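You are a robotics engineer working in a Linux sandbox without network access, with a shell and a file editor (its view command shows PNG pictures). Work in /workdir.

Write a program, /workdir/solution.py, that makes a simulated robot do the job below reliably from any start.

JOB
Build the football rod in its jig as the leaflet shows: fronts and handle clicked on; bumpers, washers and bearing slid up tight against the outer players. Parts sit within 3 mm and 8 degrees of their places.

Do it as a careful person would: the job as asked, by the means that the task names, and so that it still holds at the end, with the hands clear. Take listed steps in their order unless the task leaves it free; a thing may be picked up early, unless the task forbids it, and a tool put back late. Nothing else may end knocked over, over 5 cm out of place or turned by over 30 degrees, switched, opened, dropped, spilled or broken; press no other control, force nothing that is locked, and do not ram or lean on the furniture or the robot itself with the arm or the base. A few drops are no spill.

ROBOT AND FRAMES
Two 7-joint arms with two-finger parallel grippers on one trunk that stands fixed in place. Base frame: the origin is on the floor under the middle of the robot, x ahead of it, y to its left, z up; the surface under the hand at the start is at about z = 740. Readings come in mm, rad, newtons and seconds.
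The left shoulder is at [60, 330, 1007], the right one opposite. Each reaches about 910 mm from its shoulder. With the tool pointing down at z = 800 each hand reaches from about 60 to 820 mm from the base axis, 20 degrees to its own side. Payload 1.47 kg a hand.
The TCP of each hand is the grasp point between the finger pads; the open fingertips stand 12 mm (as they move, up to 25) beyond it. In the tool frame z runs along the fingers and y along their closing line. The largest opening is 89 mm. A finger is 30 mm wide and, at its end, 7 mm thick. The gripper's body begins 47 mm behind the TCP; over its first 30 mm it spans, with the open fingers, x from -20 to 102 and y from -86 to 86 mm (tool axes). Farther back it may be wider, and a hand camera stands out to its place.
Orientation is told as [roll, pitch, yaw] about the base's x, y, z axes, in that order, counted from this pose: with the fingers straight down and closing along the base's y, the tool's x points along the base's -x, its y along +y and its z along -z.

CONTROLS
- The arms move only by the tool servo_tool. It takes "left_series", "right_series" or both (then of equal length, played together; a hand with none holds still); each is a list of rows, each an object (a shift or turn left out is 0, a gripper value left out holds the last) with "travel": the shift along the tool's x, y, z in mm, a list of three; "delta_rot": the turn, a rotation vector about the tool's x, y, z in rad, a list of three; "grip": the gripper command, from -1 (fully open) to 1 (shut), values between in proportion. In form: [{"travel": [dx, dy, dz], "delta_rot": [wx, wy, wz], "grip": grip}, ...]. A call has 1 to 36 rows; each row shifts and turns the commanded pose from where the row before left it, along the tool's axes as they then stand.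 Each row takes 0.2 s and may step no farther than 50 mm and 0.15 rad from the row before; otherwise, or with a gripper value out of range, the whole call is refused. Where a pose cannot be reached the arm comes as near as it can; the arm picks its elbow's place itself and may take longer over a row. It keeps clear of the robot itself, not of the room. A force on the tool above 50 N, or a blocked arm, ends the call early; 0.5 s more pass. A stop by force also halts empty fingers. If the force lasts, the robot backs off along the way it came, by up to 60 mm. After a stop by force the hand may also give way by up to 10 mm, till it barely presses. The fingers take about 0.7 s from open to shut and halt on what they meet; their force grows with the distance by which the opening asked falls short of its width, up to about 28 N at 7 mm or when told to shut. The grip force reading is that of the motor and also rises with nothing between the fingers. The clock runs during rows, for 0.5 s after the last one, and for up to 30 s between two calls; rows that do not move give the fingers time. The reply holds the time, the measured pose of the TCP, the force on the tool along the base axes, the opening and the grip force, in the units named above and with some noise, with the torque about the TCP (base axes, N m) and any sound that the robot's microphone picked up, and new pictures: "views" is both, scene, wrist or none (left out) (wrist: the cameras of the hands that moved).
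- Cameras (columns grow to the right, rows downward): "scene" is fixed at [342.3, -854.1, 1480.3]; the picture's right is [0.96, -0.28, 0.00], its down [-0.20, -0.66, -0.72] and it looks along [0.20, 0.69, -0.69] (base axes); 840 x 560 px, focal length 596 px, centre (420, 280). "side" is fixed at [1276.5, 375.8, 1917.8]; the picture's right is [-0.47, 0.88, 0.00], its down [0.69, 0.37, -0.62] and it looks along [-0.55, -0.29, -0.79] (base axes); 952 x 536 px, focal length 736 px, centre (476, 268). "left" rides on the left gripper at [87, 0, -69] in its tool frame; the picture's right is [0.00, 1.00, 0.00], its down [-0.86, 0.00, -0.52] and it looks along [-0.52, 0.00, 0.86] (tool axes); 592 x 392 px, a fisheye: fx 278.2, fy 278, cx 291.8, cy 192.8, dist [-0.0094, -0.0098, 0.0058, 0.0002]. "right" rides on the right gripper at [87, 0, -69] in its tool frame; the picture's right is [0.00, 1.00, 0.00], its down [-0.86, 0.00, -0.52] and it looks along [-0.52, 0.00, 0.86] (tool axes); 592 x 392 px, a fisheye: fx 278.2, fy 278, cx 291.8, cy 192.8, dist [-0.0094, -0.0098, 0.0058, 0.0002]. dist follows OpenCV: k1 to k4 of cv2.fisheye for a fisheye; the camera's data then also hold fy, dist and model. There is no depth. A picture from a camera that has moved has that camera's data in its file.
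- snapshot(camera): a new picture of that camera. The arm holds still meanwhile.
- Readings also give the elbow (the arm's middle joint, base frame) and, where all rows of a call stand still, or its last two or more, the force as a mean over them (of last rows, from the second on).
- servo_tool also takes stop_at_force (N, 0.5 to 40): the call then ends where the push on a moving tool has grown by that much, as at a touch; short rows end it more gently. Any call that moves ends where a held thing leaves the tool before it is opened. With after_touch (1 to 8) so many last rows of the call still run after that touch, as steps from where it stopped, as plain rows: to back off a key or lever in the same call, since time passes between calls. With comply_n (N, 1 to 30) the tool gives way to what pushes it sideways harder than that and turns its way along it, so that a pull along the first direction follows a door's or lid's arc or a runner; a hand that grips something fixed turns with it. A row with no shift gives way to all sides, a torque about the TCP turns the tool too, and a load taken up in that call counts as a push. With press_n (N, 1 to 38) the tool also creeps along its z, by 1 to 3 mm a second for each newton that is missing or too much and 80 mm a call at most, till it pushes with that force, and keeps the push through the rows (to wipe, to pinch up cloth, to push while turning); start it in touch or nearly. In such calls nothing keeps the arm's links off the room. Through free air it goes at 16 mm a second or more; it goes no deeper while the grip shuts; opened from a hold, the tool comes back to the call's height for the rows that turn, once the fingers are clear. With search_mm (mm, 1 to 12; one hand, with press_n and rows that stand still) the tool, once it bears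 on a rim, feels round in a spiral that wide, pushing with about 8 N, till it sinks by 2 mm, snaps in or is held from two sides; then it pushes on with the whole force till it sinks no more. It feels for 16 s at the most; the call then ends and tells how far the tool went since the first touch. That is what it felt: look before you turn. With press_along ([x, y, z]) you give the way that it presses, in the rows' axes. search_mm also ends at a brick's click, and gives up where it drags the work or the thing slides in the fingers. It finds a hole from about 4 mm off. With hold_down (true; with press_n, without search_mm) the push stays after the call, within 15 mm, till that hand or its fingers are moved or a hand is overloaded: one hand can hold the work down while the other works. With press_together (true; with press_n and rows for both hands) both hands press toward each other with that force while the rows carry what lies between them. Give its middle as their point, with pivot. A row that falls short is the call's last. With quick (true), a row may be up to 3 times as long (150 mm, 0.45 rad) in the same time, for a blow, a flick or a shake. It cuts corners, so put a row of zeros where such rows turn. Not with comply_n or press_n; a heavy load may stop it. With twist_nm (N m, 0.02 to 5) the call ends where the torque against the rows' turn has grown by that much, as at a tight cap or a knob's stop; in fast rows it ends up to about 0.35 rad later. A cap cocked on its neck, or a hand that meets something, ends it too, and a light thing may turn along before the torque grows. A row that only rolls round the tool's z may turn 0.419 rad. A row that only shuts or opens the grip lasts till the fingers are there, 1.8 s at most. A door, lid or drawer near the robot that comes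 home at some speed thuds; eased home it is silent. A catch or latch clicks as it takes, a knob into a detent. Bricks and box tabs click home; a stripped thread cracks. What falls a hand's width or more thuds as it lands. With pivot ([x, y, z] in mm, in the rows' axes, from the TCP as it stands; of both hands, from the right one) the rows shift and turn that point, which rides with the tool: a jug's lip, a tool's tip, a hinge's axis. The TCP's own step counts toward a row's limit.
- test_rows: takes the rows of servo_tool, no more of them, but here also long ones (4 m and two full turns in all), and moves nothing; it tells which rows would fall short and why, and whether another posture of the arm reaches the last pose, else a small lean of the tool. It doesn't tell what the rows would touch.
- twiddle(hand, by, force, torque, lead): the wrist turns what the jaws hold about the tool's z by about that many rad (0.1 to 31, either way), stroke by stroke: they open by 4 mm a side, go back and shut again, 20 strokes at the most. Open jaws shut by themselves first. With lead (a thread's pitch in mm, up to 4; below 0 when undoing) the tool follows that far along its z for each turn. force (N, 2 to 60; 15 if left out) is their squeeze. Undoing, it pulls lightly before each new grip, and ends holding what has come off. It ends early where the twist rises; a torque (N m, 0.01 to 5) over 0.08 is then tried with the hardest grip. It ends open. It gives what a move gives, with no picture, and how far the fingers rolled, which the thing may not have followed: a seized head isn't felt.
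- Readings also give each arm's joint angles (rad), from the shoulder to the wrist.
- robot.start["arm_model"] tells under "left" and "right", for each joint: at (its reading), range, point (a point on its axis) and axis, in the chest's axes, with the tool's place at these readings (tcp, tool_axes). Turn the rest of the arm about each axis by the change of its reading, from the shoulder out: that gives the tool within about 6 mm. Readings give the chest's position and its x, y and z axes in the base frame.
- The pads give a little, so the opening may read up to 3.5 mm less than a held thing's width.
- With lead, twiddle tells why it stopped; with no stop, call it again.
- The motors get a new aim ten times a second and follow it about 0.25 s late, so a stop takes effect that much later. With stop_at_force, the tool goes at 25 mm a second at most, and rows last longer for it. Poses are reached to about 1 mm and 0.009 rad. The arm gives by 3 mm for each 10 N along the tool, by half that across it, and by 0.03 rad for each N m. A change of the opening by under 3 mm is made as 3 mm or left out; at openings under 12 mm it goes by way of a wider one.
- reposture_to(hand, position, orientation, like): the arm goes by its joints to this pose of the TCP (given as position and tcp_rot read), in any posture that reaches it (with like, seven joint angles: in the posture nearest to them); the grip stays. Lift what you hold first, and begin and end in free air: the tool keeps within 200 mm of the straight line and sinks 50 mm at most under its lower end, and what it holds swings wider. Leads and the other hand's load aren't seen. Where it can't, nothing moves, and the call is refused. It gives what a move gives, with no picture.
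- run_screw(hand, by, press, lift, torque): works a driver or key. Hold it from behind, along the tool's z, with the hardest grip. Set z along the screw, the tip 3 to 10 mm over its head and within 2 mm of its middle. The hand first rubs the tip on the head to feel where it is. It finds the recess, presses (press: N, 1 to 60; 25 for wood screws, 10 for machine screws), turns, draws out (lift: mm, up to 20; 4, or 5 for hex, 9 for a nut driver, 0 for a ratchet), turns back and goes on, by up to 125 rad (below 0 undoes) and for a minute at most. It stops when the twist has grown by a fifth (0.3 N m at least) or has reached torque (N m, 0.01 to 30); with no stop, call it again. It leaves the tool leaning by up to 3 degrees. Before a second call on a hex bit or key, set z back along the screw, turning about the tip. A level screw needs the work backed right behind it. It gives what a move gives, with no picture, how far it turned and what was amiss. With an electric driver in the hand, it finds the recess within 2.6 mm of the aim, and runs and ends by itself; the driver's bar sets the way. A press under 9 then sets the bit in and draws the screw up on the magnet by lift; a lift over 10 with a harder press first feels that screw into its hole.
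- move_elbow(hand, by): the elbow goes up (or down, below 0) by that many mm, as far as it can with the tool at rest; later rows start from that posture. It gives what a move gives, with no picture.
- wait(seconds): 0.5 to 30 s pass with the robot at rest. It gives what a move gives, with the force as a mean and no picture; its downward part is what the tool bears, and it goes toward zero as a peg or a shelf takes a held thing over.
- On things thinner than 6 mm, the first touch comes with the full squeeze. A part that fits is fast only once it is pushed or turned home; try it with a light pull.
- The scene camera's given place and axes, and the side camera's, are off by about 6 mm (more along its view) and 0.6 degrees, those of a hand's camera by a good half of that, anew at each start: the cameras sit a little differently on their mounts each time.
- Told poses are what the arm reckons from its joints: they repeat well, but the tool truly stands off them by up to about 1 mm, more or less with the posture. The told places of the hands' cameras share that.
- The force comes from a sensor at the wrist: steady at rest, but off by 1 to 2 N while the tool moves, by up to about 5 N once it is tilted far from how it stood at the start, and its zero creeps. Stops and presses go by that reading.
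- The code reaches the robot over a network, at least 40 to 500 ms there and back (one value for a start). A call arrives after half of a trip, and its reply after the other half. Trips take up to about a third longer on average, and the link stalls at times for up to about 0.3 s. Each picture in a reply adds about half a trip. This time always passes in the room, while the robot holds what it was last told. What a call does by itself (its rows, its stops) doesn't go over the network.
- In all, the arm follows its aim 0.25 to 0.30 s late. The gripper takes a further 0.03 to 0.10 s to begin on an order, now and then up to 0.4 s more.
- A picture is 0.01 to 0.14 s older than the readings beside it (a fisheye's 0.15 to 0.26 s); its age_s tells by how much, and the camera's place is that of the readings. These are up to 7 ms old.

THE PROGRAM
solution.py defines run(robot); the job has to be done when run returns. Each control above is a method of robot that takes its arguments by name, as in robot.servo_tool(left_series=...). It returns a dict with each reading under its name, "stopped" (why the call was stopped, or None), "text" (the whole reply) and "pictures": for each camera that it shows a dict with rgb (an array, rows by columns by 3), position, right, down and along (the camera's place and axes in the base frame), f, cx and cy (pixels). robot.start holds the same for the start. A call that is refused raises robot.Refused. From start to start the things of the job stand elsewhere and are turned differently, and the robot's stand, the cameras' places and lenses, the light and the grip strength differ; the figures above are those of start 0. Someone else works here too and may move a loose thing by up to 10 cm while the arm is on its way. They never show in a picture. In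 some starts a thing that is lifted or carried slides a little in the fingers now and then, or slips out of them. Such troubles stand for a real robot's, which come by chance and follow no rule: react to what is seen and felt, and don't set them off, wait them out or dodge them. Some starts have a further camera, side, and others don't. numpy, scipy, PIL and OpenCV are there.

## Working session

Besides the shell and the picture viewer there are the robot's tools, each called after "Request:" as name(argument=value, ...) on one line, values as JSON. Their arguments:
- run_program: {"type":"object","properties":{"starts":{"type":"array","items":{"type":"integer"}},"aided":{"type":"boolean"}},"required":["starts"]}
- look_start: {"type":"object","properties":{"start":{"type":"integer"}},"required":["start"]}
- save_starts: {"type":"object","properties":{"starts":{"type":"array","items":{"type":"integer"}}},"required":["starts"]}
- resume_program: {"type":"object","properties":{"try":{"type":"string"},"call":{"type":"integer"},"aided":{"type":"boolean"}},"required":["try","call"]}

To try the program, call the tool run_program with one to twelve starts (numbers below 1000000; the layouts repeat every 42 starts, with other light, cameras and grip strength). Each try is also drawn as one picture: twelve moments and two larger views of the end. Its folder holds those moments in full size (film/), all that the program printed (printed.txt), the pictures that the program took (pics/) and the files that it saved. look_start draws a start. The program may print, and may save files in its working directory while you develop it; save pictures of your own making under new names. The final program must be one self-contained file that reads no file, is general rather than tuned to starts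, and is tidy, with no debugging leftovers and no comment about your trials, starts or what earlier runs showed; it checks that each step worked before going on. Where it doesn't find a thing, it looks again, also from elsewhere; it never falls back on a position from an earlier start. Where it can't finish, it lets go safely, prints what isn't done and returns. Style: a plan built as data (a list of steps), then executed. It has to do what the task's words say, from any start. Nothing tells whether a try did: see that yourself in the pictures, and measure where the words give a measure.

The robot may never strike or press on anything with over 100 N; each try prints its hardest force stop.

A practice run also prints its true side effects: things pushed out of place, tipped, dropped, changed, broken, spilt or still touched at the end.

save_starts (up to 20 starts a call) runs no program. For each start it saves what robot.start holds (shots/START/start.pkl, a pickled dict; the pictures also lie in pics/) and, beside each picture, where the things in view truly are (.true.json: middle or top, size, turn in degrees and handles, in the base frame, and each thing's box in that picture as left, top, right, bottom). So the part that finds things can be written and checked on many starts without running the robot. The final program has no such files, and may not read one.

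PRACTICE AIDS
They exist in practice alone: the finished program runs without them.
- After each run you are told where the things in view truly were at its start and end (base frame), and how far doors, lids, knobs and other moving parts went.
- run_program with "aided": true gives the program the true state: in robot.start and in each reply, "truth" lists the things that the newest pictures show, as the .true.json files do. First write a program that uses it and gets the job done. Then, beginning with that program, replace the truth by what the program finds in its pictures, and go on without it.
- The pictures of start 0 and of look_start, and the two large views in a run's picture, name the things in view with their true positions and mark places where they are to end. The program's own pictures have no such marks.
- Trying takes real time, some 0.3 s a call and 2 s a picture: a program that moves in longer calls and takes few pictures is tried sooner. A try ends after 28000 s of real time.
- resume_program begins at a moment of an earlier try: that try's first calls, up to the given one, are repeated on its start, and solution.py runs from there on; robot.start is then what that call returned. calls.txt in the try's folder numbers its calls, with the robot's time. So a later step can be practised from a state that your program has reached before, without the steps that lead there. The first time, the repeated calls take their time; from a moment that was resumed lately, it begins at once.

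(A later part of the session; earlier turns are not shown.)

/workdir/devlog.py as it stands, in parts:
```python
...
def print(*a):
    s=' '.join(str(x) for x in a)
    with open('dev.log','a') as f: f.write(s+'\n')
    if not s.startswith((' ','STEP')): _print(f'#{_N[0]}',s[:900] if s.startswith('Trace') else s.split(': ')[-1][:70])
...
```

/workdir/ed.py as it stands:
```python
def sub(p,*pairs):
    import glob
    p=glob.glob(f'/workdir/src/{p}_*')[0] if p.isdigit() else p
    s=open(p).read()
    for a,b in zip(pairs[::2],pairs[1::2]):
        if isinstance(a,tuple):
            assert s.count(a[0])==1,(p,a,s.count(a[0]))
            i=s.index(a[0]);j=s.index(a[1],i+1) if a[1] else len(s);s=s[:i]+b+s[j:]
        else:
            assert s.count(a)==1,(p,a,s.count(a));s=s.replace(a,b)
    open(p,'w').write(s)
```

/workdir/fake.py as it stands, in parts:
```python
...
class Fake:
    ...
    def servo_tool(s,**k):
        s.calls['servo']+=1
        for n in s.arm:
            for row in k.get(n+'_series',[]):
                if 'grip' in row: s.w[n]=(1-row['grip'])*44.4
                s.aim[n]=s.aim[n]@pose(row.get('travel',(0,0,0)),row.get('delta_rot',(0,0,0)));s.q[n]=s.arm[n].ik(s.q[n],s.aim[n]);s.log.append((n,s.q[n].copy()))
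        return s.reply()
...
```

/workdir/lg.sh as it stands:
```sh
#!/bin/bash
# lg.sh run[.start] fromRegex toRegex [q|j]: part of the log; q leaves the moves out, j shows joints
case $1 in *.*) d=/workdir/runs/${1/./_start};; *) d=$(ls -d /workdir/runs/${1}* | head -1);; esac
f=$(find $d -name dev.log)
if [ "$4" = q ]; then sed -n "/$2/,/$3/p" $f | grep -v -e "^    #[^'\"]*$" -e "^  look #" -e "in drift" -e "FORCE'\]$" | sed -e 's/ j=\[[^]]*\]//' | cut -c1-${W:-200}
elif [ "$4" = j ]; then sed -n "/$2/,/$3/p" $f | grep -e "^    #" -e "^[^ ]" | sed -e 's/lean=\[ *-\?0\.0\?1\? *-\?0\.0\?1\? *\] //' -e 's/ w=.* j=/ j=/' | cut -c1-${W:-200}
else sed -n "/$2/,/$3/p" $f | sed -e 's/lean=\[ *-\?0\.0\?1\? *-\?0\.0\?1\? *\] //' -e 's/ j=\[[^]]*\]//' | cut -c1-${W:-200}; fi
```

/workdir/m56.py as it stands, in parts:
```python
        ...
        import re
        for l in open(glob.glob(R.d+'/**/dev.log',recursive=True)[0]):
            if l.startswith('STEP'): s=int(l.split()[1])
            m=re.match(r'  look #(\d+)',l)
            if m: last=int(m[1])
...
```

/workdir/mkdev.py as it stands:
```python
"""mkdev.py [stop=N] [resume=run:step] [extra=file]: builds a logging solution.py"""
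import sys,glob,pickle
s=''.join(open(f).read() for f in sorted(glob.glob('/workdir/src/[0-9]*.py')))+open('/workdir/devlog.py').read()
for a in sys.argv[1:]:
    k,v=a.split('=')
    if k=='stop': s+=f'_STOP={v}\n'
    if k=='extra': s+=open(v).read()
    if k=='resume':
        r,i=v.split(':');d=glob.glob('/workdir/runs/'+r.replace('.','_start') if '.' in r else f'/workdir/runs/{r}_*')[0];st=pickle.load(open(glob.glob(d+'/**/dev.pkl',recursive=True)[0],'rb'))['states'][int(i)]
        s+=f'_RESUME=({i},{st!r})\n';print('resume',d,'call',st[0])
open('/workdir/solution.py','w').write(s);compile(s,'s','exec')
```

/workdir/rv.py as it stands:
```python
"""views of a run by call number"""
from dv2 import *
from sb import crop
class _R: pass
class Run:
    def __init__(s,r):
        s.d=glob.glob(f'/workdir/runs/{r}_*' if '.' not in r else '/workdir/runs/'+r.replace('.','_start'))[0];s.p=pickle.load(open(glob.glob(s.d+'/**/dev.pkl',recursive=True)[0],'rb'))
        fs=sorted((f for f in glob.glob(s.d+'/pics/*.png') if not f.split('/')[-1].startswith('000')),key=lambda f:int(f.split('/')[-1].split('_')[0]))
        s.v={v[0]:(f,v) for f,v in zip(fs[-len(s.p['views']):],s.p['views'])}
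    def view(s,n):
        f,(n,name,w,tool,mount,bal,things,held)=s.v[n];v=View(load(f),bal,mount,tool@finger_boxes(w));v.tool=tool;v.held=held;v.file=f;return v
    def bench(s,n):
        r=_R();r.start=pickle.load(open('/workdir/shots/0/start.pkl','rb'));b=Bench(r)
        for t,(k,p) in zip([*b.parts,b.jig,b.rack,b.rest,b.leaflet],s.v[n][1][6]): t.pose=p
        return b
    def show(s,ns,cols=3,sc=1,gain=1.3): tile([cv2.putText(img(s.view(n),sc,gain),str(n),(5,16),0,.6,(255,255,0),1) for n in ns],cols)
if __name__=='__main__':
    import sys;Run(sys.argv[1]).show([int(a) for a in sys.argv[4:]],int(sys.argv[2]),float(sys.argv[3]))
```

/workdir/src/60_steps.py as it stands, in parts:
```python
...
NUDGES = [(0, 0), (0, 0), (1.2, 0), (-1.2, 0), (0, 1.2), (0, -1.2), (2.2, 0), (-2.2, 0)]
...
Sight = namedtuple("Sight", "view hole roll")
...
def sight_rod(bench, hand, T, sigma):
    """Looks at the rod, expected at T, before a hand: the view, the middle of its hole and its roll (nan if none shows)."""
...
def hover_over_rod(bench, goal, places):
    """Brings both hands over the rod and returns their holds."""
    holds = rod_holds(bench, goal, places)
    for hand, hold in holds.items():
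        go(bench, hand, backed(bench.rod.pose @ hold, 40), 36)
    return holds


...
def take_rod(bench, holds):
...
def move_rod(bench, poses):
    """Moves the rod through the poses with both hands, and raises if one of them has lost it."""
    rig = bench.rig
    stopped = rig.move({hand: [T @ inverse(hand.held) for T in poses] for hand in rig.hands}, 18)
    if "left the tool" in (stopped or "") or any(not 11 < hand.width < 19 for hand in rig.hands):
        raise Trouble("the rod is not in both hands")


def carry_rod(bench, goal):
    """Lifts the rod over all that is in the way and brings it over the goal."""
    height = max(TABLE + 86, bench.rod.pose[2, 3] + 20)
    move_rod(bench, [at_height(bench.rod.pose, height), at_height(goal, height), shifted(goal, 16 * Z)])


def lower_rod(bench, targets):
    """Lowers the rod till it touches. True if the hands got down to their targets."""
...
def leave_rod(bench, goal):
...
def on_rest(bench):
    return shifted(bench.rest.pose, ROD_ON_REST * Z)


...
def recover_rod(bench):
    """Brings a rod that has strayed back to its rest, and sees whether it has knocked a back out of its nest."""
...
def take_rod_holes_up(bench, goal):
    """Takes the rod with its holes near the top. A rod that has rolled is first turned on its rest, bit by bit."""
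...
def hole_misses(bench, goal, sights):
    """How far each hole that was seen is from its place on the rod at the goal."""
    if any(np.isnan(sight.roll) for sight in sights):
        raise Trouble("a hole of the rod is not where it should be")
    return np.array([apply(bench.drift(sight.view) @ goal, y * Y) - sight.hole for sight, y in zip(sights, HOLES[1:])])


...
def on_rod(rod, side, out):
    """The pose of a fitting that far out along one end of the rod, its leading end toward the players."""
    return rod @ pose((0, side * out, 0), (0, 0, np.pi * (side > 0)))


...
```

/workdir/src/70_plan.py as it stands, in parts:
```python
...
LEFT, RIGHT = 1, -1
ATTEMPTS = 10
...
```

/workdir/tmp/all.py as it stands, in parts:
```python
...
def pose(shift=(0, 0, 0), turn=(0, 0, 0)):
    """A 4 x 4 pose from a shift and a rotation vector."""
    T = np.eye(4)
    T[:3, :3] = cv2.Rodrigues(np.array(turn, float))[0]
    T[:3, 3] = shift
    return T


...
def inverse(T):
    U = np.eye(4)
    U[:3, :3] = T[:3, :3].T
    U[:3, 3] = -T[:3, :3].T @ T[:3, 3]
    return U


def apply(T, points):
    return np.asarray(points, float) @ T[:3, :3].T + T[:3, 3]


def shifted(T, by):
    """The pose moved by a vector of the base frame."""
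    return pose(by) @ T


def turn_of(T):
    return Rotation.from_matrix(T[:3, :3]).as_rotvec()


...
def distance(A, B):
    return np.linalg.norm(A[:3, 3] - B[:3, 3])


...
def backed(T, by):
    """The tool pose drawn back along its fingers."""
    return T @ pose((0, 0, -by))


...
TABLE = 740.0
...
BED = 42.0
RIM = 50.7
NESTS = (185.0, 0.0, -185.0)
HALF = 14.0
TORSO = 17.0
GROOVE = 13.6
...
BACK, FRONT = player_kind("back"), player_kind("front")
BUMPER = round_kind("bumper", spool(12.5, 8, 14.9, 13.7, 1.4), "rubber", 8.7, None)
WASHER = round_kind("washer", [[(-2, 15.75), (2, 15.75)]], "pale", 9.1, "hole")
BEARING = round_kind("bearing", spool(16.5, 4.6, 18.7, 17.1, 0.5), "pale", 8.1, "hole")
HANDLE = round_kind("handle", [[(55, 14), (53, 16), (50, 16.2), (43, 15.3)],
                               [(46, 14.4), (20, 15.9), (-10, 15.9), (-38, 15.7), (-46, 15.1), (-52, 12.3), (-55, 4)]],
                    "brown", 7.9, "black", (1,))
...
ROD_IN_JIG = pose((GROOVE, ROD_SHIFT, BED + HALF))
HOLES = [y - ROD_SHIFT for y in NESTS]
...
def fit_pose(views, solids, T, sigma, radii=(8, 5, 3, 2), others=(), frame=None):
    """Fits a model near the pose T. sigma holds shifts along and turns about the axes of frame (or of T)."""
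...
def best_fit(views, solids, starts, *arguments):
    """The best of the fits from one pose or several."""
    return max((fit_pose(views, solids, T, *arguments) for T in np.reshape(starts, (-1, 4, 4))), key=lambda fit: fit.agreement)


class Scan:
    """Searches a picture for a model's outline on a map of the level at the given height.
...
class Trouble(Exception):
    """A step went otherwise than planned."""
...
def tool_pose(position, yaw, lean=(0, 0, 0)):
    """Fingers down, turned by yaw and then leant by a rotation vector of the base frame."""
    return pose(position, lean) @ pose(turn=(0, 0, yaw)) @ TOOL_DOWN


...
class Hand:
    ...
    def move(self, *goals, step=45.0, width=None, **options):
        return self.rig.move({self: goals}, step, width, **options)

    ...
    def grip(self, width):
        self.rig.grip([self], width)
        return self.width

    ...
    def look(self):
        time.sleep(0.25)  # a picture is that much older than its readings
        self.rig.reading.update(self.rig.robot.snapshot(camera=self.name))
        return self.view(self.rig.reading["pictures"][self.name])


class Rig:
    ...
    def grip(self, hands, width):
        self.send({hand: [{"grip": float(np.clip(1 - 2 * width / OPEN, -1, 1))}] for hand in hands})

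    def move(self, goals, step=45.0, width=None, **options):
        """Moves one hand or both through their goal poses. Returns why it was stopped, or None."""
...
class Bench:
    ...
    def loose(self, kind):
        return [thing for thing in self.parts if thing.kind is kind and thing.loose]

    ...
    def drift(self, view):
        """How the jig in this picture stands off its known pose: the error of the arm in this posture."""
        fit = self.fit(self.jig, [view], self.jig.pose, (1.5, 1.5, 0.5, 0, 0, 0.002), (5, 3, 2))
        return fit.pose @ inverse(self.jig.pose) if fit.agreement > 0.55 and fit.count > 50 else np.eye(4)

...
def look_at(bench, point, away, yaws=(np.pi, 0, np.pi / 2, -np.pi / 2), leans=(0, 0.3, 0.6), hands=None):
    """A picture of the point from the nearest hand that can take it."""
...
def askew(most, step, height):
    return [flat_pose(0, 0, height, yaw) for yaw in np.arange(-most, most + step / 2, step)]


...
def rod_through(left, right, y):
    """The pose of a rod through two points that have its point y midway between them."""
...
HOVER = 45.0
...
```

View /workdir/tmp/a.png

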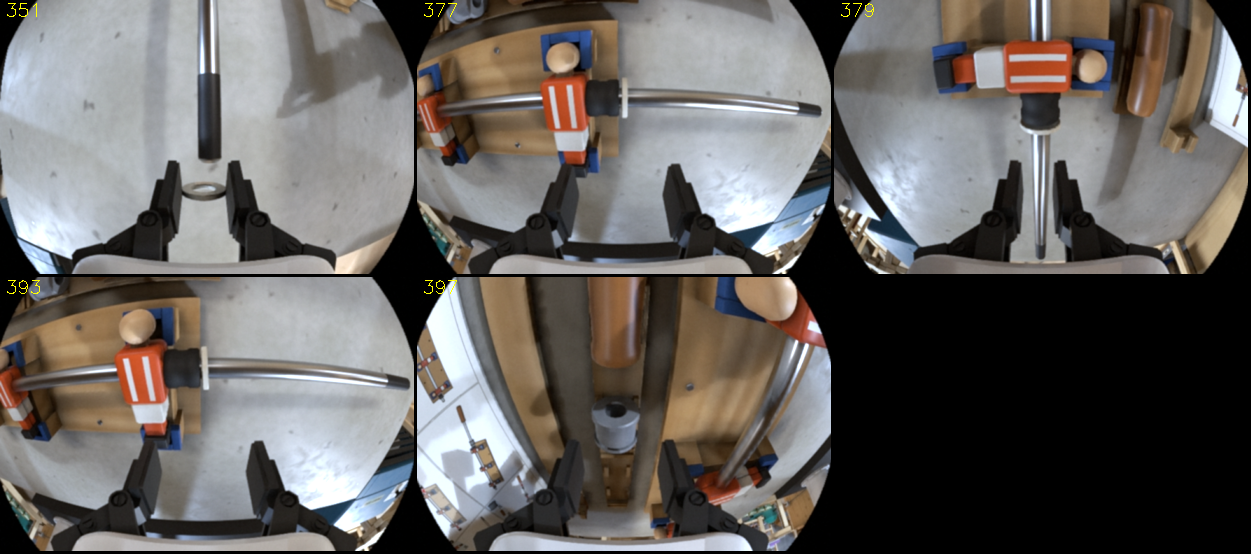

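```bash
cd /workdir && sed -n '388,394p' runs/028_start57/calls.txt | cut -c1-220; cat > solution.py <<'E'
def run(robot):
    print(robot.start["text"][:900])
    robot.snapshot(camera="right")
E
```

```text
388 769.3 s servo_tool
389 770.5 s servo_tool
390 771.5 s servo_tool
391 772.3 s servo_tool
392 776.2 s servo_tool
393 776.7 s snapshot
394 778.3 s servo_tool
```

Request:
resume_program(try="028_start57", call=391)

```text
start 57: the program ran to its end; ended at 773 s after 1 calls; force stops 0; side effects: none; picture: runs/029_start57/film.png
truly, at the start (base frame, mm): player back middle [516.0, -200.0, 747.0], turned -99.0 degrees; player back middle [433.0, -342.0, 747.0], turned -14.0 degrees; player back middle [583.0, -360.0, 747.0], turned 104.0 degrees; football rod middle [787.0, 43.0, 772.0], turned 178.0 degrees; rod washer middle [712.0, 240.0, 764.0], turned 178.0 degrees; rod bumper middle [710.0, 190.0, 763.0], turned 178.0 degrees; rod bumper middle [708.0, 125.0, 763.0], turned 178.0 degrees; rod washer middle [706.0, 75.0, 764.0], turned 178.0 degrees; rod bearing middle [705.0, 20.0, 767.0], turned 178.0 degrees; player front middle [719.0, 546.0, 747.0], turned 47.0 degrees; player front middle [378.0, 360.0, 747.0], turned -53.0 degrees; player front middle [668.0, 386.0, 747.0], turned 25.0 degrees; rod handle middle [701.0, -95.0, 764.0], turned 178.0 degrees
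truly, at the end (base frame, mm): player back middle [582.0, 270.0, 789.0], turned -90.0 degrees; player back middle [582.0, 85.0, 789.0], turned -90.0 degrees; player back middle [582.0, -99.0, 789.0], turned -90.0 degrees; football rod middle [596.0, -24.0, 796.0], turned 0.0 degrees; rod washer middle [596.0, 316.0, 795.0], turned 0.0 degrees; rod bumper middle [596.0, 301.0, 795.0], turned 0.0 degrees; rod bumper middle [595.0, -129.0, 795.0], turned 180.0 degrees; rod washer middle [595.0, -145.0, 795.0], turned -15.0 degrees; rod bearing middle [706.0, 20.0, 767.0], turned 178.0 degrees; player front middle [582.0, 270.0, 803.0], turned -90.0 degrees; player front middle [582.0, -99.0, 803.0], turned -90.0 degrees; player front middle [582.0, 85.0, 803.0], turned -90.0 degrees; rod handle middle [701.0, -95.0, 764.0], turned 178.0 degrees; fittings rack middle [706.0, 50.0, 749.0], turned -92.0 degrees; rod rest middle [788.0, 43.0, 756.0], turned -92.0 degrees; football rod leaflet middle [929.0, 45.0, 873.0], turned -90.0 degrees
time_s: 772.3
left_position: [329.7, 479.6, 979.4]
left_tcp_rot: [0.005, -0.001, 1.573]
left_wrist_force: [-0.5, 0.0, -0.3]
left_moment: [0.0, -0.07, 0.0]
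left_width: 59.6
left_grip_force: 0.0
left_joint angles: [-0.466, -0.567, -0.031, 2.52, -0.023, 1.194, -2.054]
left_elbow: [-42.0, 280.1, 1281.9]
right_position: [597.7, -161.8, 817.1]
right_tcp_rot: [0.004, 0.005, -1.574]
right_wrist_force: [-1.3, 1.5, 2.7]
right_moment: [-0.04, -0.19, -0.03]
right_width: 20.4
right_grip_force: 7.6
right_joint angles: [0.106, 0.497, 0.218, 1.836, -0.136, 0.817, -1.176]
right_elbow: [241.7, -298.9, 1240.1]
right joints allow a turn about the tool's z of: [4.887, -2.443]
chest position: [-0.1, -0.0, 1007.0]
chest axes: [[1.0, 0.0, 0.0001], [0.0, 1.0, 0.0], [-0.0001, 0.0, 1.0]]
stopped in row 1 (right hand): the held thing left the tool; the commanded pose is now the measured one
```

```bash
cd /workdir && cat > solution.py <<'E'
def run(robot):
    for rows in ([{"travel":[-4,0,0]}]*2,[{"travel":[0,0,-15]}]*3,[{"grip":-0.35}]):
        r=robot.servo_tool(right_series=rows)
        print(r["right_position"],r["right_width"],r["right_grip_force"],r["right_wrist_force"],r["stopped"])
    robot.snapshot(camera="right")
E
```

```text
(no output)
```

Request:
resume_program(try="028_start57", call=390)

```text
start 57: the program ran to its end; ended at 776 s after 4 calls; force stops 0; side effects: none; picture: runs/030_start57/film.png
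truly, at the start (base frame, mm): player back middle [516.0, -200.0, 747.0], turned -99.0 degrees; player back middle [433.0, -342.0, 747.0], turned -14.0 degrees; player back middle [583.0, -360.0, 747.0], turned 104.0 degrees; football rod middle [787.0, 43.0, 772.0], turned 178.0 degrees; rod washer middle [712.0, 240.0, 764.0], turned 178.0 degrees; rod bumper middle [710.0, 190.0, 763.0], turned 178.0 degrees; rod bumper middle [708.0, 125.0, 763.0], turned 178.0 degrees; rod washer middle [706.0, 75.0, 764.0], turned 178.0 degrees; rod bearing middle [705.0, 20.0, 767.0], turned 178.0 degrees; player front middle [719.0, 546.0, 747.0], turned 47.0 degrees; player front middle [378.0, 360.0, 747.0], turned -53.0 degrees; player front middle [668.0, 386.0, 747.0], turned 25.0 degrees; rod handle middle [701.0, -95.0, 764.0], turned 178.0 degrees
truly, at the end (base frame, mm): player back middle [582.0, 270.0, 789.0], turned -90.0 degrees; player back middle [582.0, 85.0, 789.0], turned -90.0 degrees; player back middle [582.0, -100.0, 789.0], turned -90.0 degrees; football rod middle [596.0, -25.0, 796.0], turned 180.0 degrees; rod washer middle [596.0, 315.0, 795.0], turned 180.0 degrees; rod bumper middle [595.0, 300.0, 795.0], turned 1.0 degrees; rod bumper middle [597.0, -131.0, 795.0], turned -180.0 degrees; rod washer middle [597.0, -147.0, 795.0], turned -176.0 degrees; rod bearing middle [706.0, 20.0, 767.0], turned 178.0 degrees; player front middle [582.0, 270.0, 803.0], turned -90.0 degrees; player front middle [582.0, -100.0, 803.0], turned -90.0 degrees; player front middle [582.0, 85.0, 803.0], turned -90.0 degrees; rod handle middle [701.0, -95.0, 764.0], turned 178.0 degrees; fittings rack middle [706.0, 50.0, 749.0], turned -92.0 degrees; rod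 rest middle [788.0, 43.0, 756.0], turned -92.0 degrees; football rod leaflet middle [929.0, 45.0, 873.0], turned -90.0 degrees
[597.4, -162.4, 817.4] 20.4 7.3 [-1.0, 0.3, 0.4] stopped in row 1 (right hand): the held thing left the tool; the commanded pose is now the measured one
[596.8, -162.0, 861.5] 20.4 8.6 [-0.7, 0.7, -3.7] None
[597.0, -162.0, 862.4] 59.6 0.2 [-1.0, 0.3, -0.2] None
```

```bash
cd /workdir && for d in runs/02[1478]_*; do grep -A1 "look_at_load:" $d/dev.log | grep "fit rod" | awk -v d=${d#runs/} '{split($5,a,"[=/]"); if (a[2]<0.6) printf "%s:%s ", d, a[2]}'; done | sed 's/_start/./g' | fold -w 200 | head; echo; grep -h -A1 "look_at_load:" runs/02[1478]_*/dev.log | grep -c "fit rod"
```

```text
028.57:0.32 028.57:0.28 028.57:0.28 028.57:0.23 028.57:0.26 028.57:0.28 028.57:0.27 028.57:0.26 028.57:0.19 028.57:0.00 028.57:0.02 028.57:0.01 
203
```

```bash
cd /workdir && cat > e4.py <<'E'
from ed import sub
sub('60', ("def lay_rod(bench):", "# ---------------------------------------------------------------- the fittings"), '''def seat_rod(bench, goal, sight, slack):
    """Lays the held rod on the goal, aiming by what each hand sights before it. A roll within the slack is left."""
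    hands = bench.rig.hands
    carry_rod(bench, goal)
    for nudge in NUDGES:
        sights = [sight(bench, hand, hand.tool @ hand.held, (0.3, 0, 1.5, 0.005, 0, 0.005)) for hand in hands]
        misses, roll = hole_misses(bench, goal, sights), np.mean([seen.roll for seen in sights])
        misses[:, 1] = misses[:, 1].mean()
        for hand, miss in zip(hands, misses):
            hand.held = inverse(shifted(hand.tool, miss)) @ goal @ pose(turn=roll * (abs(roll) > slack) * Y)
        if lower_rod(bench, {hand: goal @ pose((*nudge, 0)) @ inverse(hand.held) for hand in hands}):
            return leave_rod(bench, goal)
        move_rod(bench, [shifted(goal, 16 * Z)])
    raise Trouble("the rod does not go down into its place")


def lay_rod(bench):
    goal = bench.jig.pose @ ROD_IN_JIG
    if distance(bench.rod.pose, on_rest(bench)) > 6 or bench.loose(BACK):
        recover_rod(bench)
    take_rod_holes_up(bench, goal)
    seat_rod(bench, goal, sight_rod, 0.06)
    sights = [sight_rod(bench, hand, goal, (1, 0, 2, 0.005, 0, 0.005)) for hand in bench.rig.hands]
    if np.any(np.abs(hole_misses(bench, goal, sights)) > (3, 3, 5)):
        raise Trouble("the rod does not lie over the pins")
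    bench.rod.loose = False


# ---------------------------------------------------------------- the rod with its players on

BESIDE_PLAYERS = [(1, HOLES[1] + behind) for behind in (70, 90)] + [(-1, HOLES[2] - behind) for behind in (70, 90, 110, 130)]


def player_at(rod, y):
    """The pose of the front that is over the hole y of a rod."""
    return rod @ pose((-GROOVE, y, 0))


def in_nest(bench, view, side):
    """Whether a picture shows the outer player on that side lying in its nest."""
    goal = bench.drift(view) @ bench.jig.pose @ pose((0, side * NESTS[0], BED + HALF))
    fit = fit_pose([view], FRONT.solids, goal, (2, 2, 2, 0.02, 0.02, 0.02), (6, 3, 2))
    return fit.agreement > 0.5 and distance(fit.pose, goal) < 3.5


def fit_player(view, rod, starts):
    fit = best_fit([view], FRONT.solids, starts, (4, 4, 5, 0.03, 0.15, 0.05), (12, 8, 5, 3, 2, 2))
    if fit.agreement < 0.5:
        raise Trouble("a player on the rod is not to be seen")
    return Sight(view, apply(fit.pose, GROOVE * X), turn_of(inverse(rod) @ fit.pose)[1])


def sight_player(bench, hand, T, sigma):
    """Looks at the player before a hand, on a rod that is expected at T."""
    return fit_player(hand.look(), T, player_at(T, HOLES[1 if hand.side > 0 else 2]))


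def keep_seated(bench):
    """Lays the rod with its players back into the nests if it has been lifted out of them."""
    goal, sights = bench.jig.pose @ ROD_IN_JIG, []
    for side, y in ((1, HOLES[0]), (-1, HOLES[2])):
        middle = player_at(goal, y)[:3, 3]
        view = look_at(bench, middle, 190, hands=[bench.hand(side)])
        if side > 0 and in_nest(bench, view, side) and bench.rod.pose is goal:
            continue
        sights.append(view)


''')
E
echo
```

```text
(no output)
```

```bash
cd /workdir && cat > e4.py <<'E'
from ed import sub
sub('60', ('Sight = namedtuple(', '''        if hand not in holds and all('''), '''Sight = namedtuple("Sight", "view y hole roll")
Place = namedtuple("Place", "side y facing")  # where a hand holds the rod, and to which end of it its camera points
BESIDE_HOLES = [Place(side, y + side * off, -side) for side, y in zip((1, -1), HOLES[1:]) for off in (60, 48, 75, 90)]
BESIDE_PLAYERS = [Place(side, y - side * off, side) for side, y in zip((1, -1), HOLES[::2]) for off in (60, 48, 72)]
NEAR_ENDS = [Place(side, side * out, -side) for out in (330, 310, 290, 350, 270, *range(190, 60, -20)) for side in (1, -1)]


def rod_holds(bench, goal, places):
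    """For both hands, tool poses in the rod's frame, each at the first of its places that will do."""
    rod, room, holds = bench.rod, bench.room(bench.rod), {}
    for high, lean, (side, y, facing) in product((15, 19, 22), (0.3, 0.4, 0.2, 0.5, 0.1, 0, 0.6, 0.7, -0.2), places):
        hand, hold = bench.hand(side), backed(tool_pose((0, y, 0), -facing * np.pi / 2, -lean * Y), high)
''',
'''    return Sight(view, apply(seen''','''    return Sight(view, y, apply(seen''',
'''apply(bench.drift(sight.view) @ goal, y * Y) - sight.hole for sight, y in zip(sights, HOLES[1:])])''',
'''apply(bench.drift(sight.view) @ goal, sight.y * Y) - sight.hole for sight in sights])''',
("def lay_rod(bench):", "# ---------------------------------------------------------------- the fittings"), '''def seat_rod(bench, goal, sight, slack):
    """Lays the held rod on the goal, aiming by what each hand sights before it. A roll within the slack is left."""
    hands = bench.rig.hands
    carry_rod(bench, goal)
    for nudge in NUDGES:
        sights = [sight(bench, hand, hand.tool @ hand.held, (0.3, 0, 1.5, 0.005, 0, 0.005)) for hand in hands]
        misses, roll = hole_misses(bench, goal, sights), np.mean([seen.roll for seen in sights])
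        misses[:, 1] = misses[:, 1].mean()
        for hand, miss in zip(hands, misses):
            hand.held = inverse(shifted(hand.tool, miss)) @ goal @ pose(turn=roll * (abs(roll) > slack) * Y)
        if lower_rod(bench, {hand: goal @ pose((*nudge, 0)) @ inverse(hand.held) for hand in hands}):
            return leave_rod(bench, goal)
        move_rod(bench, [shifted(goal, 16 * Z)])
    raise Trouble("the rod does not go down into its place")


def lay_rod(bench):
    goal = bench.jig.pose @ ROD_IN_JIG
    if distance(bench.rod.pose, on_rest(bench)) > 6 or bench.loose(BACK):
        recover_rod(bench)
    take_rod_holes_up(bench, goal)
    seat_rod(bench, goal, sight_rod, 0.06)
    sights = [sight_rod(bench, hand, goal, (1, 0, 2, 0.005, 0, 0.005)) for hand in bench.rig.hands]
    if np.any(np.abs(hole_misses(bench, goal, sights)) > (3, 3, 5)):
        raise Trouble("the rod does not lie over the pins")
    bench.rod.loose = False


# ---------------------------------------------------------------- the rod with its players on

def outer_hole(side):
    return HOLES[0 if side > 0 else 2]


def outer_player(rod, side):
    return rod @ pose((-GROOVE, outer_hole(side), 0))


def in_nest(bench, view, side):
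    """Whether a picture shows the outer player on that side lying in its nest."""
    goal = outer_player(bench.drift(view) @ bench.jig.pose @ ROD_IN_JIG, side)
    fit = fit_pose([view], FRONT.solids, goal, (2, 2, 2, 0.02, 0.02, 0.02), (6, 3, 2))
    return fit.agreement > 0.5 and distance(fit.pose, goal) < 3.5


def fit_player(view, rod, side, starts, sigma):
    """Finds an outer player: where the rod passes through it, and how far it is rolled from the rod's given pose."""
    fit = best_fit([view], FRONT.solids, starts, np.maximum(sigma, (0, 3, 0, 0, 0.12, 0)), (12, 8, 5, 3, 2, 2))
    if fit.agreement < 0.5:
        raise Trouble("a player on the rod is not to be seen")
    return Sight(view, outer_hole(side), apply(fit.pose, GROOVE * X), turn_of(inverse(rod) @ fit.pose)[1])


def sight_player(bench, hand, T, sigma):
    return fit_player(hand.look(), T, hand.side, outer_player(T, hand.side), sigma)


def keep_seated(bench):
    """Lays the rod with its players back into the nests if it has been lifted out of them."""
    goal = bench.rod.pose = bench.jig.pose @ ROD_IN_JIG
    views = {side: look_at(bench, outer_player(goal, side)[:3, 3], 190, hands=[bench.hand(side)]) for side in (1, -1)}
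    if all(in_nest(bench, view, side) for side, view in views.items()):
        return
    sights, height = [], TABLE + RIM + HALF
    for side, view in views.items():
        scan = Scan(view, outer_player(goal, side)[:3, 3], (90, 50), height + 7, 60)
        starts = [T for _, T in scan.run(FRONT.solids, askew(0.35, 0.05, height), "orange")[:3]]
        sights.append(fit_player(view, goal, side, [*starts, outer_player(goal, side)], (4, 4, 5, 0.03, 0.12, 0.05)))
    left, right = sights
    bench.rod.pose = rod_through(left.hole, right.hole, HOLES[1]) @ pose(turn=(left.roll + right.roll) / 2 * Y)
    take_rod(bench, hover_over_rod(bench, goal, BESIDE_PLAYERS))
    seat_rod(bench, goal, sight_player, 0.02)


''',
"    return side * HOLES[0 if side > 0 else 2] + TORSO","    return side * outer_hole(side) + TORSO",
"""        seen = fit.pose if fit.agreement > 0.45 else rod.pose
        start = on_rod(seen, side, entry + 4)""","""        if fit.agreement < 0.36:
            raise Trouble("the rod's end is not where it should be")
        start = on_rod(fit.pose, side, entry + 4)""",
"""    hand.move(shifted(hand.aim, -3 * push.way), shifted(hand.aim, HOVER * Z - 3 * push.way), step=20)""",
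"""    hand.grip(2 * kind.radius + 10)
    hand.move(shifted(hand.aim, -3 * push.way), shifted(hand.aim, HOVER * Z - 3 * push.way), step=20)""",
"""        seen = bench.drift(view) @ rod.pose
        near, anywhere""","""        if out < seat + 20 and kind is not HANDLE and not in_nest(bench, view, side):
            raise Trouble("the players do not lie in their nests")
        seen = bench.drift(view) @ rod.pose
        near, anywhere""")
sub('70', 'Step = namedtuple("Step", "name action arguments")','Step = namedtuple("Step", "name action arguments remedy", defaults=[None])  # the remedy goes before each new attempt',
*[x for a in ("(BUMPER, LEFT))","(BUMPER, RIGHT))") for x in (a,a[:-1]+", keep_seated)")],
'washer on", fit_ring, (WASHER, LEFT))','washer on", fit_ring, (WASHER, LEFT), keep_seated)',
'(WASHER, RIGHT))','(WASHER, RIGHT), keep_seated)',
'bearing on", fit_ring, (BEARING, RIGHT))','bearing on", fit_ring, (BEARING, RIGHT), keep_seated)',
'click_handle, ())','click_handle, (), keep_seated)',
'tight", fit_ring, (BEARING, RIGHT))','tight", fit_ring, (BEARING, RIGHT), keep_seated)',
'tight", fit_ring, (WASHER, LEFT))','tight", fit_ring, (WASHER, LEFT), keep_seated)',
"""    for _ in range(ATTEMPTS):
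        try:
""","""    for attempt in range(ATTEMPTS):
        try:
            if attempt and step.remedy:
                step.remedy(bench)
""")
E
python e4.py && cat > m61.py <<'E'
from rv import *
import re,sys
from multiprocessing import Pool
def calls(d):
    out=[];step='';last=None
    for l in open(glob.glob(d+'/**/dev.log',recursive=True)[0]):
        if l.startswith('STEP'): step=l
        m=re.match(r'  look #(\d+)',l)
        if m: last=int(m[1])
        if l.startswith('  gap_of') and float(l.split()[1])<20: out.append((int(step.split()[1]),last))
    return out
def job(a):
    r,n,step=a;R=Run(r);v=R.view(n);b=R.bench(n);side=1 if step in(13,15,20) else -1
    goal = outer_player(b.drift(v) @ b.jig.pose @ ROD_IN_JIG, side)
    f = fit_pose([v], FRONT.solids, goal, (2, 2, 2, 0.02, 0.02, 0.02), (6, 3, 2))
    return (float(round(f.agreement,2)),float(round(distance(f.pose,goal),1)),r,n,f.x[:3].round(1).tolist())
jobs=[]
for d in sorted(glob.glob('runs/02[18]_*')):
    r=d[5:].replace('_start','.')
    jobs+=[(r,n,s) for s,n in calls(d) if s!=18]
with Pool(2) as p: res=p.map(job,jobs)
print(len(res),sorted(res)[:7]);print(sorted(res,key=lambda x:-x[1])[:7])
E
python m61.py
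```

```text
138 [(0.16, 2.2, '028.57', 393, [-1.0, 1.3, 1.4]), (0.69, 0.7, '028.46', 418, [0.0, -0.3, 0.7]), (0.72, 0.8, '021.1', 437, [0.7, 0.1, 0.3]), (0.72, 0.8, '028.46', 562, [0.2, -0.2, 0.7]), (0.73, 0.7, '028.52', 377, [0.1, -0.0, 0.7]), (0.73, 0.9, '028.49', 367, [0.6, -0.3, 0.4]), (0.73, 1.0, '021.6', 481, [0.2, 0.2, 1.0])]
[(0.16, 2.2, '028.57', 393, [-1.0, 1.3, 1.4]), (0.75, 1.5, '028.56', 422, [0.9, 0.8, 1.0]), (0.77, 1.4, '021.9', 445, [0.3, -0.5, 1.3]), (0.78, 1.4, '028.52', 514, [0.4, -0.5, 1.2]), (0.8, 1.3, '021.0', 464, [1.2, 0.1, 0.6]), (0.81, 1.3, '021.0', 498, [1.0, -0.0, 0.9]), (0.78, 1.3, '021.12', 369, [1.0, 0.2, 0.9])]
```

```bash
cd /workdir && python - <<'E'
from ed import sub
sub('60',"for yaws in ((np.pi, 0, np.pi / 2, -np.pi / 2), (side * np.pi / 2, 0, np.pi)):","for yaws in ((np.pi, 0), (0, np.pi)):")
E
python mkdev.py resume=028.57:17
```

```text
resume /workdir/runs/028_start57 call 393
```

Request:
resume_program(try="028_start57", call=393)

```text
start 57: the program ran to its end; ended at 1063 s after 144 calls; force stops 0; side effects: none; picture: runs/031_start57/film.png
truly, at the start (base frame, mm): player back middle [516.0, -200.0, 747.0], turned -99.0 degrees; player back middle [433.0, -342.0, 747.0], turned -14.0 degrees; player back middle [583.0, -360.0, 747.0], turned 104.0 degrees; football rod middle [787.0, 43.0, 772.0], turned 178.0 degrees; rod washer middle [712.0, 240.0, 764.0], turned 178.0 degrees; rod bumper middle [710.0, 190.0, 763.0], turned 178.0 degrees; rod bumper middle [708.0, 125.0, 763.0], turned 178.0 degrees; rod washer middle [706.0, 75.0, 764.0], turned 178.0 degrees; rod bearing middle [705.0, 20.0, 767.0], turned 178.0 degrees; player front middle [719.0, 546.0, 747.0], turned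 47.0 degrees; player front middle [378.0, 360.0, 747.0], turned -53.0 degrees; player front middle [668.0, 386.0, 747.0], turned 25.0 degrees; rod handle middle [701.0, -95.0, 764.0], turned 178.0 degrees
truly, at the end (base frame, mm): player back middle [582.0, 270.0, 789.0], turned -90.0 degrees; player back middle [582.0, 85.0, 789.0], turned -90.0 degrees; player back middle [582.0, -100.0, 789.0], turned -90.0 degrees; football rod middle [596.0, -25.0, 796.0], turned 180.0 degrees; rod washer middle [595.0, 314.0, 795.0], turned 178.0 degrees; rod bumper middle [595.0, 299.0, 795.0], turned 179.0 degrees; rod bumper middle [596.0, -130.0, 795.0], turned -180.0 degrees; rod bearing middle [597.0, -163.0, 795.0], turned 0.0 degrees; player front middle [582.0, 270.0, 803.0], turned -90.0 degrees; player front middle [582.0, -100.0, 803.0], turned -90.0 degrees; player front middle [582.0, 85.0, 803.0], turned -90.0 degrees; rod handle middle [597.0, -390.0, 795.0], turned 180.0 degrees
#404 the rod's end is not where it should be
#537 The football rod is built.
```

```bash
cd /workdir && W=150 ./lg.sh 031.57 "should be" "plan_grasp" | grep -v "swing" | sed -e 's/ yaw=.* w=/ w=/' | cut -c1-140 | tail -42; cat x_fault.py
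```

```text
    #408 828s r n=8 saf p=[399.8 44.1 775.6] w=37.6 g=27.8 F=[-1.0 0.4 0.2] ['stopped in row 8 (right hand): FORCE']
  lower: high -0.1
    #409 829s r n=1  p=[399.8 44.0 775.6] w=46.8 g=0.1 F=[-0.9 0.3 -0.2] 
    #410 830s r n=3  p=[390.1 43.1 819.2] w=46.8 g=0.0 F=[-0.8 0.2 -0.1] 
    #411 832s r n=4  p=[390.1 43.1 979.8] w=46.8 g=0.0 F=[-0.8 0.0 0.0] 
    #413 836s r n=1  p=[330.0 -480.0 980.1] w=46.8 g=0.0 F=[-1.0 0.4 -0.1] 
    #415 840s l n=2  p=[559.2 270.5 906.1] w=59.6 g=0.0 F=[-0.3 0.0 -0.2] 
  look #416 left by look_at/keep_seated w=59.6
    #417 842s l n=2  p=[559.1 270.4 979.7] w=59.6 g=0.1 F=[-0.3 0.1 -0.9] 
    #419 846s l n=1  p=[330.7 479.6 979.5] w=59.6 g=0.0 F=[-0.7 0.2 -0.6] 
    #421 851s r n=2  p=[559.0 -100.3 906.6] w=59.6 g=0.0 F=[-1.2 0.3 0.0] 
  look #422 right by look_at/keep_seated w=59.6
  fit jig in drift a=0.93/174 d=[0.1 1.  0.2] [-0. -0.  0.] at [581.8  86.4 740.5] 
  scan in keep_seated [(0.93, 590.0, 273.0), (0.59, 590.0, 269.0), (0.57, 623.0, 284.0), (0.51, 623.0, 267.0), (0.33, 545.0, 258.0)] 0.5s
  scan in keep_seated [(0.9, 592.0, -98.0), (0.7, 592.0, -101.0), (0.53, 617.0, -100.0), (0.44, 626.0, -104.0), (0.35, 541.0, -86.0)] 0.5s
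    #424 860s l n=5  p=[580.2 211.3 855.2] w=35.6 g=0.0 F=[-0.6 0.3 -0.7] 
    #425 864s r n=15  p=[582.8 -38.2 855.6] w=35.6 g=0.0 F=[-0.5 0.2 0.0] 
    #426 866s l n=1  p=[580.4 211.6 855.7] w=26.8 g=0.1 F=[-0.9 -0.1 -0.6] 
    #426 866s r n=1  p=[582.7 -38.2 855.6] w=26.8 g=0.0 F=[-0.6 0.1 -0.2] 
    #427 867s l n=1  p=[587.0 211.6 840.7] w=26.8 g=0.1 F=[-1.0 0.2 -0.6] 
    #427 867s r n=1  p=[588.7 -37.7 841.4] w=26.8 g=0.1 F=[-0.7 0.3 -0.2] 
    #428 868s l n=4 saf p=[597.0 211.2 819.0] w=26.8 g=0.0 F=[-0.7 0.0 -0.5] 
    #428 868s r n=4 saf p=[597.9 -37.1 819.5] w=26.8 g=0.1 F=[-1.1 0.5 0.2] 
    #429 870s l n=1  p=[596.7 211.4 818.8] w=15.6 g=27.3 F=[-0.9 0.0 -0.5] 
    #429 870s r n=1  p=[597.8 -37.4 819.6] w=15.6 g=28.3 F=[-1.1 0.1 0.0] 
    #430 871s l n=4  p=[591.9 210.0 827.0] w=15.6 g=27.6 F=[-0.6 -0.7 -0.9] 
    #430 871s r n=4  p=[589.9 -39.0 827.2] w=15.6 g=27.7 F=[-0.7 1.3 -4.8] 
  look #431 left by sight_player/seat_rod w=15.6
  look #432 right by sight_player/seat_rod w=15.6
  fit jig in drift a=0.83/115 d=[-0.1  0.2  0.3] [ 0.  -0.   0.1] at [581.6  85.5 740.5] 
  fit jig in drift a=0.78/110 d=[-0.1 -1.2 -0.1] [0. 0. 0.] at [581.6  84.2 740.2] 
    #433 875s l n=2  p=[593.1 211.5 824.6] w=15.6 g=27.6 F=[-0.3 -0.9 -1.0] 
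    #433 875s r n=2  p=[592.6 -37.6 825.5] w=15.6 g=27.6 F=[-1.1 1.3 -4.5] 
    #434 876s l n=1  p=[593.3 210.7 825.4] w=15.6 g=28.4 F=[-0.3 -2.4 -1.5] 
    #434 876s r n=1  p=[593.2 -38.6 825.4] w=15.6 g=27.4 F=[-1.3 2.6 -3.9] 
    #435 878s l n=7 saf p=[594.0 211.0 812.2] w=15.6 g=28.0 F=[0.7 -2.1 0.8] 
    #435 878s r n=7 saf p=[593.9 -38.2 812.6] w=15.6 g=27.9 F=[-1.8 2.1 -0.3] 
    #436 880s l n=1  p=[593.6 209.8 810.7] w=30.0 g=0.0 F=[-0.6 0.0 -0.9] 
    #436 880s r n=1  p=[593.5 -39.3 810.5] w=30.0 g=0.2 F=[-0.9 0.1 0.1] 
    #437 881s l n=3  p=[588.5 210.2 850.2] w=30.0 g=0.1 F=[-0.4 -0.2 -0.6] 
    #437 881s r n=3  p=[588.1 -39.3 849.8] w=30.0 g=0.1 F=[-1.1 0.4 -0.5] 
  plan_grasp: right bearing [402.  43.] cost 0.22 tool [ 0.  0. 16.] [ 0. -0.  0.] yaw -1.6 open 52.0

import random as _random
_FAULTS={'washer':2,'bearing':1,'handle':1,'bumper':1}
_DONE=set();_move=Hand.move;_STEP=[None,0]
class _Budget(BaseException): pass
def _fmove(self,*goals,**k):
    fr=_sys._getframe(1)
    if fr.f_code.co_name=='carry' and k.get("step")==16 and len(goals)>8 and _FAULTS.get(self.load.kind.name,0)>0 and _STEP[0] not in _DONE and fr.f_back.f_code.co_name in('start_on_rod','lay_half'):
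        rnd=_random.Random(str(self.tool.round(1)));_FAULTS[self.load.kind.name]-=1;_DONE.add(_STEP[0])
        n=rnd.randrange(1,len(goals)-1);s=_move(self,*goals[:n],**k)
        if s and s!='out of reach': return s
        _move(self,*goals[n:n+2],step=16,width=self.width+8);print(f'  FAULT {self.load.kind.name} at {self.load.pose[:3,3].round()}')
        return 'the held thing left the tool'
    return _move(self,*goals,**k)
Hand.move=_fmove
_look2=Hand.look
def _blook(self):
    if _N[0]-_STEP[1]>330: raise _Budget()
    return _look2(self)
Hand.look=_blook
_perform2=perform
def perform(bench,step):
    _STEP[:]=step.name,_N[0]
    try: r=_perform2(bench,step)
    except _Budget:
        print('GAVE UP '+step.name);r=False;_STEP[1]=_N[0];_empty(bench)
    return r or step.action in(fit_ring,click_handle) and 'see that' not in step.name and 'handle' not in step.name
```

```bash
cd /workdir && ls && wc -l src/* && cat mkdev.py && cat src/70_plan.py
```

```text
ba.py
devlog.py
dv.py
dv2.py
e1.py
e2.py
e3.py
e4.py
ed.py
fake.py
kin.py
lg.sh
lib0.py
m1.py
m10.py
m11.py
m12.py
m13.py
m14.py
m15.py
m16.py
m17.py
m18.py
m19.py
m2.py
m20.py
m21.py
m22.py
m23.py
m24.py
m25.py
m26.py
m27.py
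m28.py
m29.py
m3.py
m30.py
m31.py
m32.py
m33.py
m34.py
m35.py
m36.py
m37.py
m38.py
m39.py
m4.py
m40.py
m41.py
m42.py
m43.py
m44.py
m45.py
m46.py
m47.py
m48.py
m49.py
m5.py
m50.py
m51.py
m52.py
m52b.py
m53.py
m54.py
m55.py
m56.py
m57.py
m58.py
m59.py
m6.py
m60.py
m61.py
m7.py
m8.py
m9.py
mk.sh
mkdev.py
mont.py
pics
runs
rv.py
sb.py
shots
solution.py
src
st.py
start0
t1.py
t2.py
t3.py
t4.py
t5.py
t6.py
t7.py
tc.py
tmp
x_drop.py
x_fault.py
x_rod.py
   171 src/10_geometry.py
   118 src/15_things.py
   292 src/20_vision.py
   230 src/30_hands.py
   423 src/40_bench.py
   318 src/50_grasps.py
   500 src/60_steps.py
    73 src/70_plan.py
  2125 total
"""mkdev.py [stop=N] [resume=run:step] [extra=file]: builds a logging solution.py"""
import sys,glob,pickle
s=''.join(open(f).read() for f in sorted(glob.glob('/workdir/src/[0-9]*.py')))+open('/workdir/devlog.py').read()
for a in sys.argv[1:]:
    k,v=a.split('=')
    if k=='stop': s+=f'_STOP={v}\n'
    if k=='extra': s+=open(v).read()
    if k=='resume':
        r,i=v.split(':');d=glob.glob('/workdir/runs/'+r.replace('.','_start') if '.' in r else f'/workdir/runs/{r}_*')[0];st=pickle.load(open(glob.glob(d+'/**/dev.pkl',recursive=True)[0],'rb'))['states'][int(i)]
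        s+=f'_RESUME=({i},{st!r})\n';print('resume',d,'call',st[0])
open('/workdir/solution.py','w').write(s);compile(s,'s','exec')


# ---------------------------------------------------------------- the plan

LEFT, RIGHT = 1, -1
ATTEMPTS = 10
Step = namedtuple("Step", "name action arguments remedy", defaults=[None])  # the remedy goes before each new attempt
PLAN = [
    Step("find the jig", find_jig, ()),
    Step("learn the left camera", calibrate, (LEFT,)),
    Step("learn the right camera", calibrate, (RIGHT,)),
    Step("find the rack and the rod", find_rack_and_rod, ()),
    Step("find the backs", find_players, (BACK, RIGHT)),
    Step("find the fronts", find_players, (FRONT, LEFT)),
    Step("lay the left back in its nest", seat_back, (NESTS[0],)),
    Step("lay the middle back in its nest", seat_back, (NESTS[1],)),
    Step("lay the right back in its nest", seat_back, (NESTS[2],)),
    Step("lay the rod over the pins", lay_rod, ()),
    Step("click the right front on", click_front, (NESTS[2],)),
    Step("click the middle front on", click_front, (NESTS[1],)),
    Step("click the left front on", click_front, (NESTS[0],)),
    Step("slide the left bumper on", fit_ring, (BUMPER, LEFT), keep_seated),
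    Step("slide the right bumper on", fit_ring, (BUMPER, RIGHT), keep_seated),
    Step("slide the left washer on", fit_ring, (WASHER, LEFT), keep_seated),
    Step("slide the right washer on", fit_ring, (WASHER, RIGHT), keep_seated),
    Step("slide the bearing on", fit_ring, (BEARING, RIGHT), keep_seated),
    Step("click the handle on", click_handle, (), keep_seated),
    Step("see that the right side is still tight", fit_ring, (BEARING, RIGHT), keep_seated),
    Step("see that the left side is still tight", fit_ring, (WASHER, LEFT), keep_seated),
]


def empty_hands(bench):
    """Sets what a hand holds down on the free table, or else lowers it where it is till it touches, and lets go."""
    rig = bench.rig
    for hand in rig.hands:
        if hand.load and hand.lost_load:
            hand.load = None
        if hand.load not in (None, bench.rod):
            with suppress(Exception):
                put_aside(bench, hand)
    holding = [hand for hand in rig.hands if hand.load]
    if holding:
        rig.move({hand: [shifted(hand.aim, -120 * Z)] for hand in holding}, 5, stop_at_force=4)
        for hand in holding:
            hand.load = None
        rig.grip(holding, max(hand.width for hand in holding) + 12)
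        rig.move({hand: [backed(hand.aim, HOVER)] for hand in holding}, 20)


def perform(bench, step):
    """Does a step, trying again from what is then seen if it goes wrong. False if it stays undone."""
    for attempt in range(ATTEMPTS):
        try:
            if attempt and step.remedy:
                step.remedy(bench)
            step.action(bench, *step.arguments)
            return True
        except Exception as trouble:
            print(f"{step.name}: {trouble}")
            empty_hands(bench)
    return False


def run(robot):
    bench = Bench(robot)
    undone = list(PLAN)
    while undone and perform(bench, undone[0]):
        undone.pop(0)
    for hand in bench.rig.hands:
        with suppress(Exception):
            park(bench, hand)
    print("Not done: " + "; ".join(step.name for step in undone) if undone else "The football rod is built.")
```

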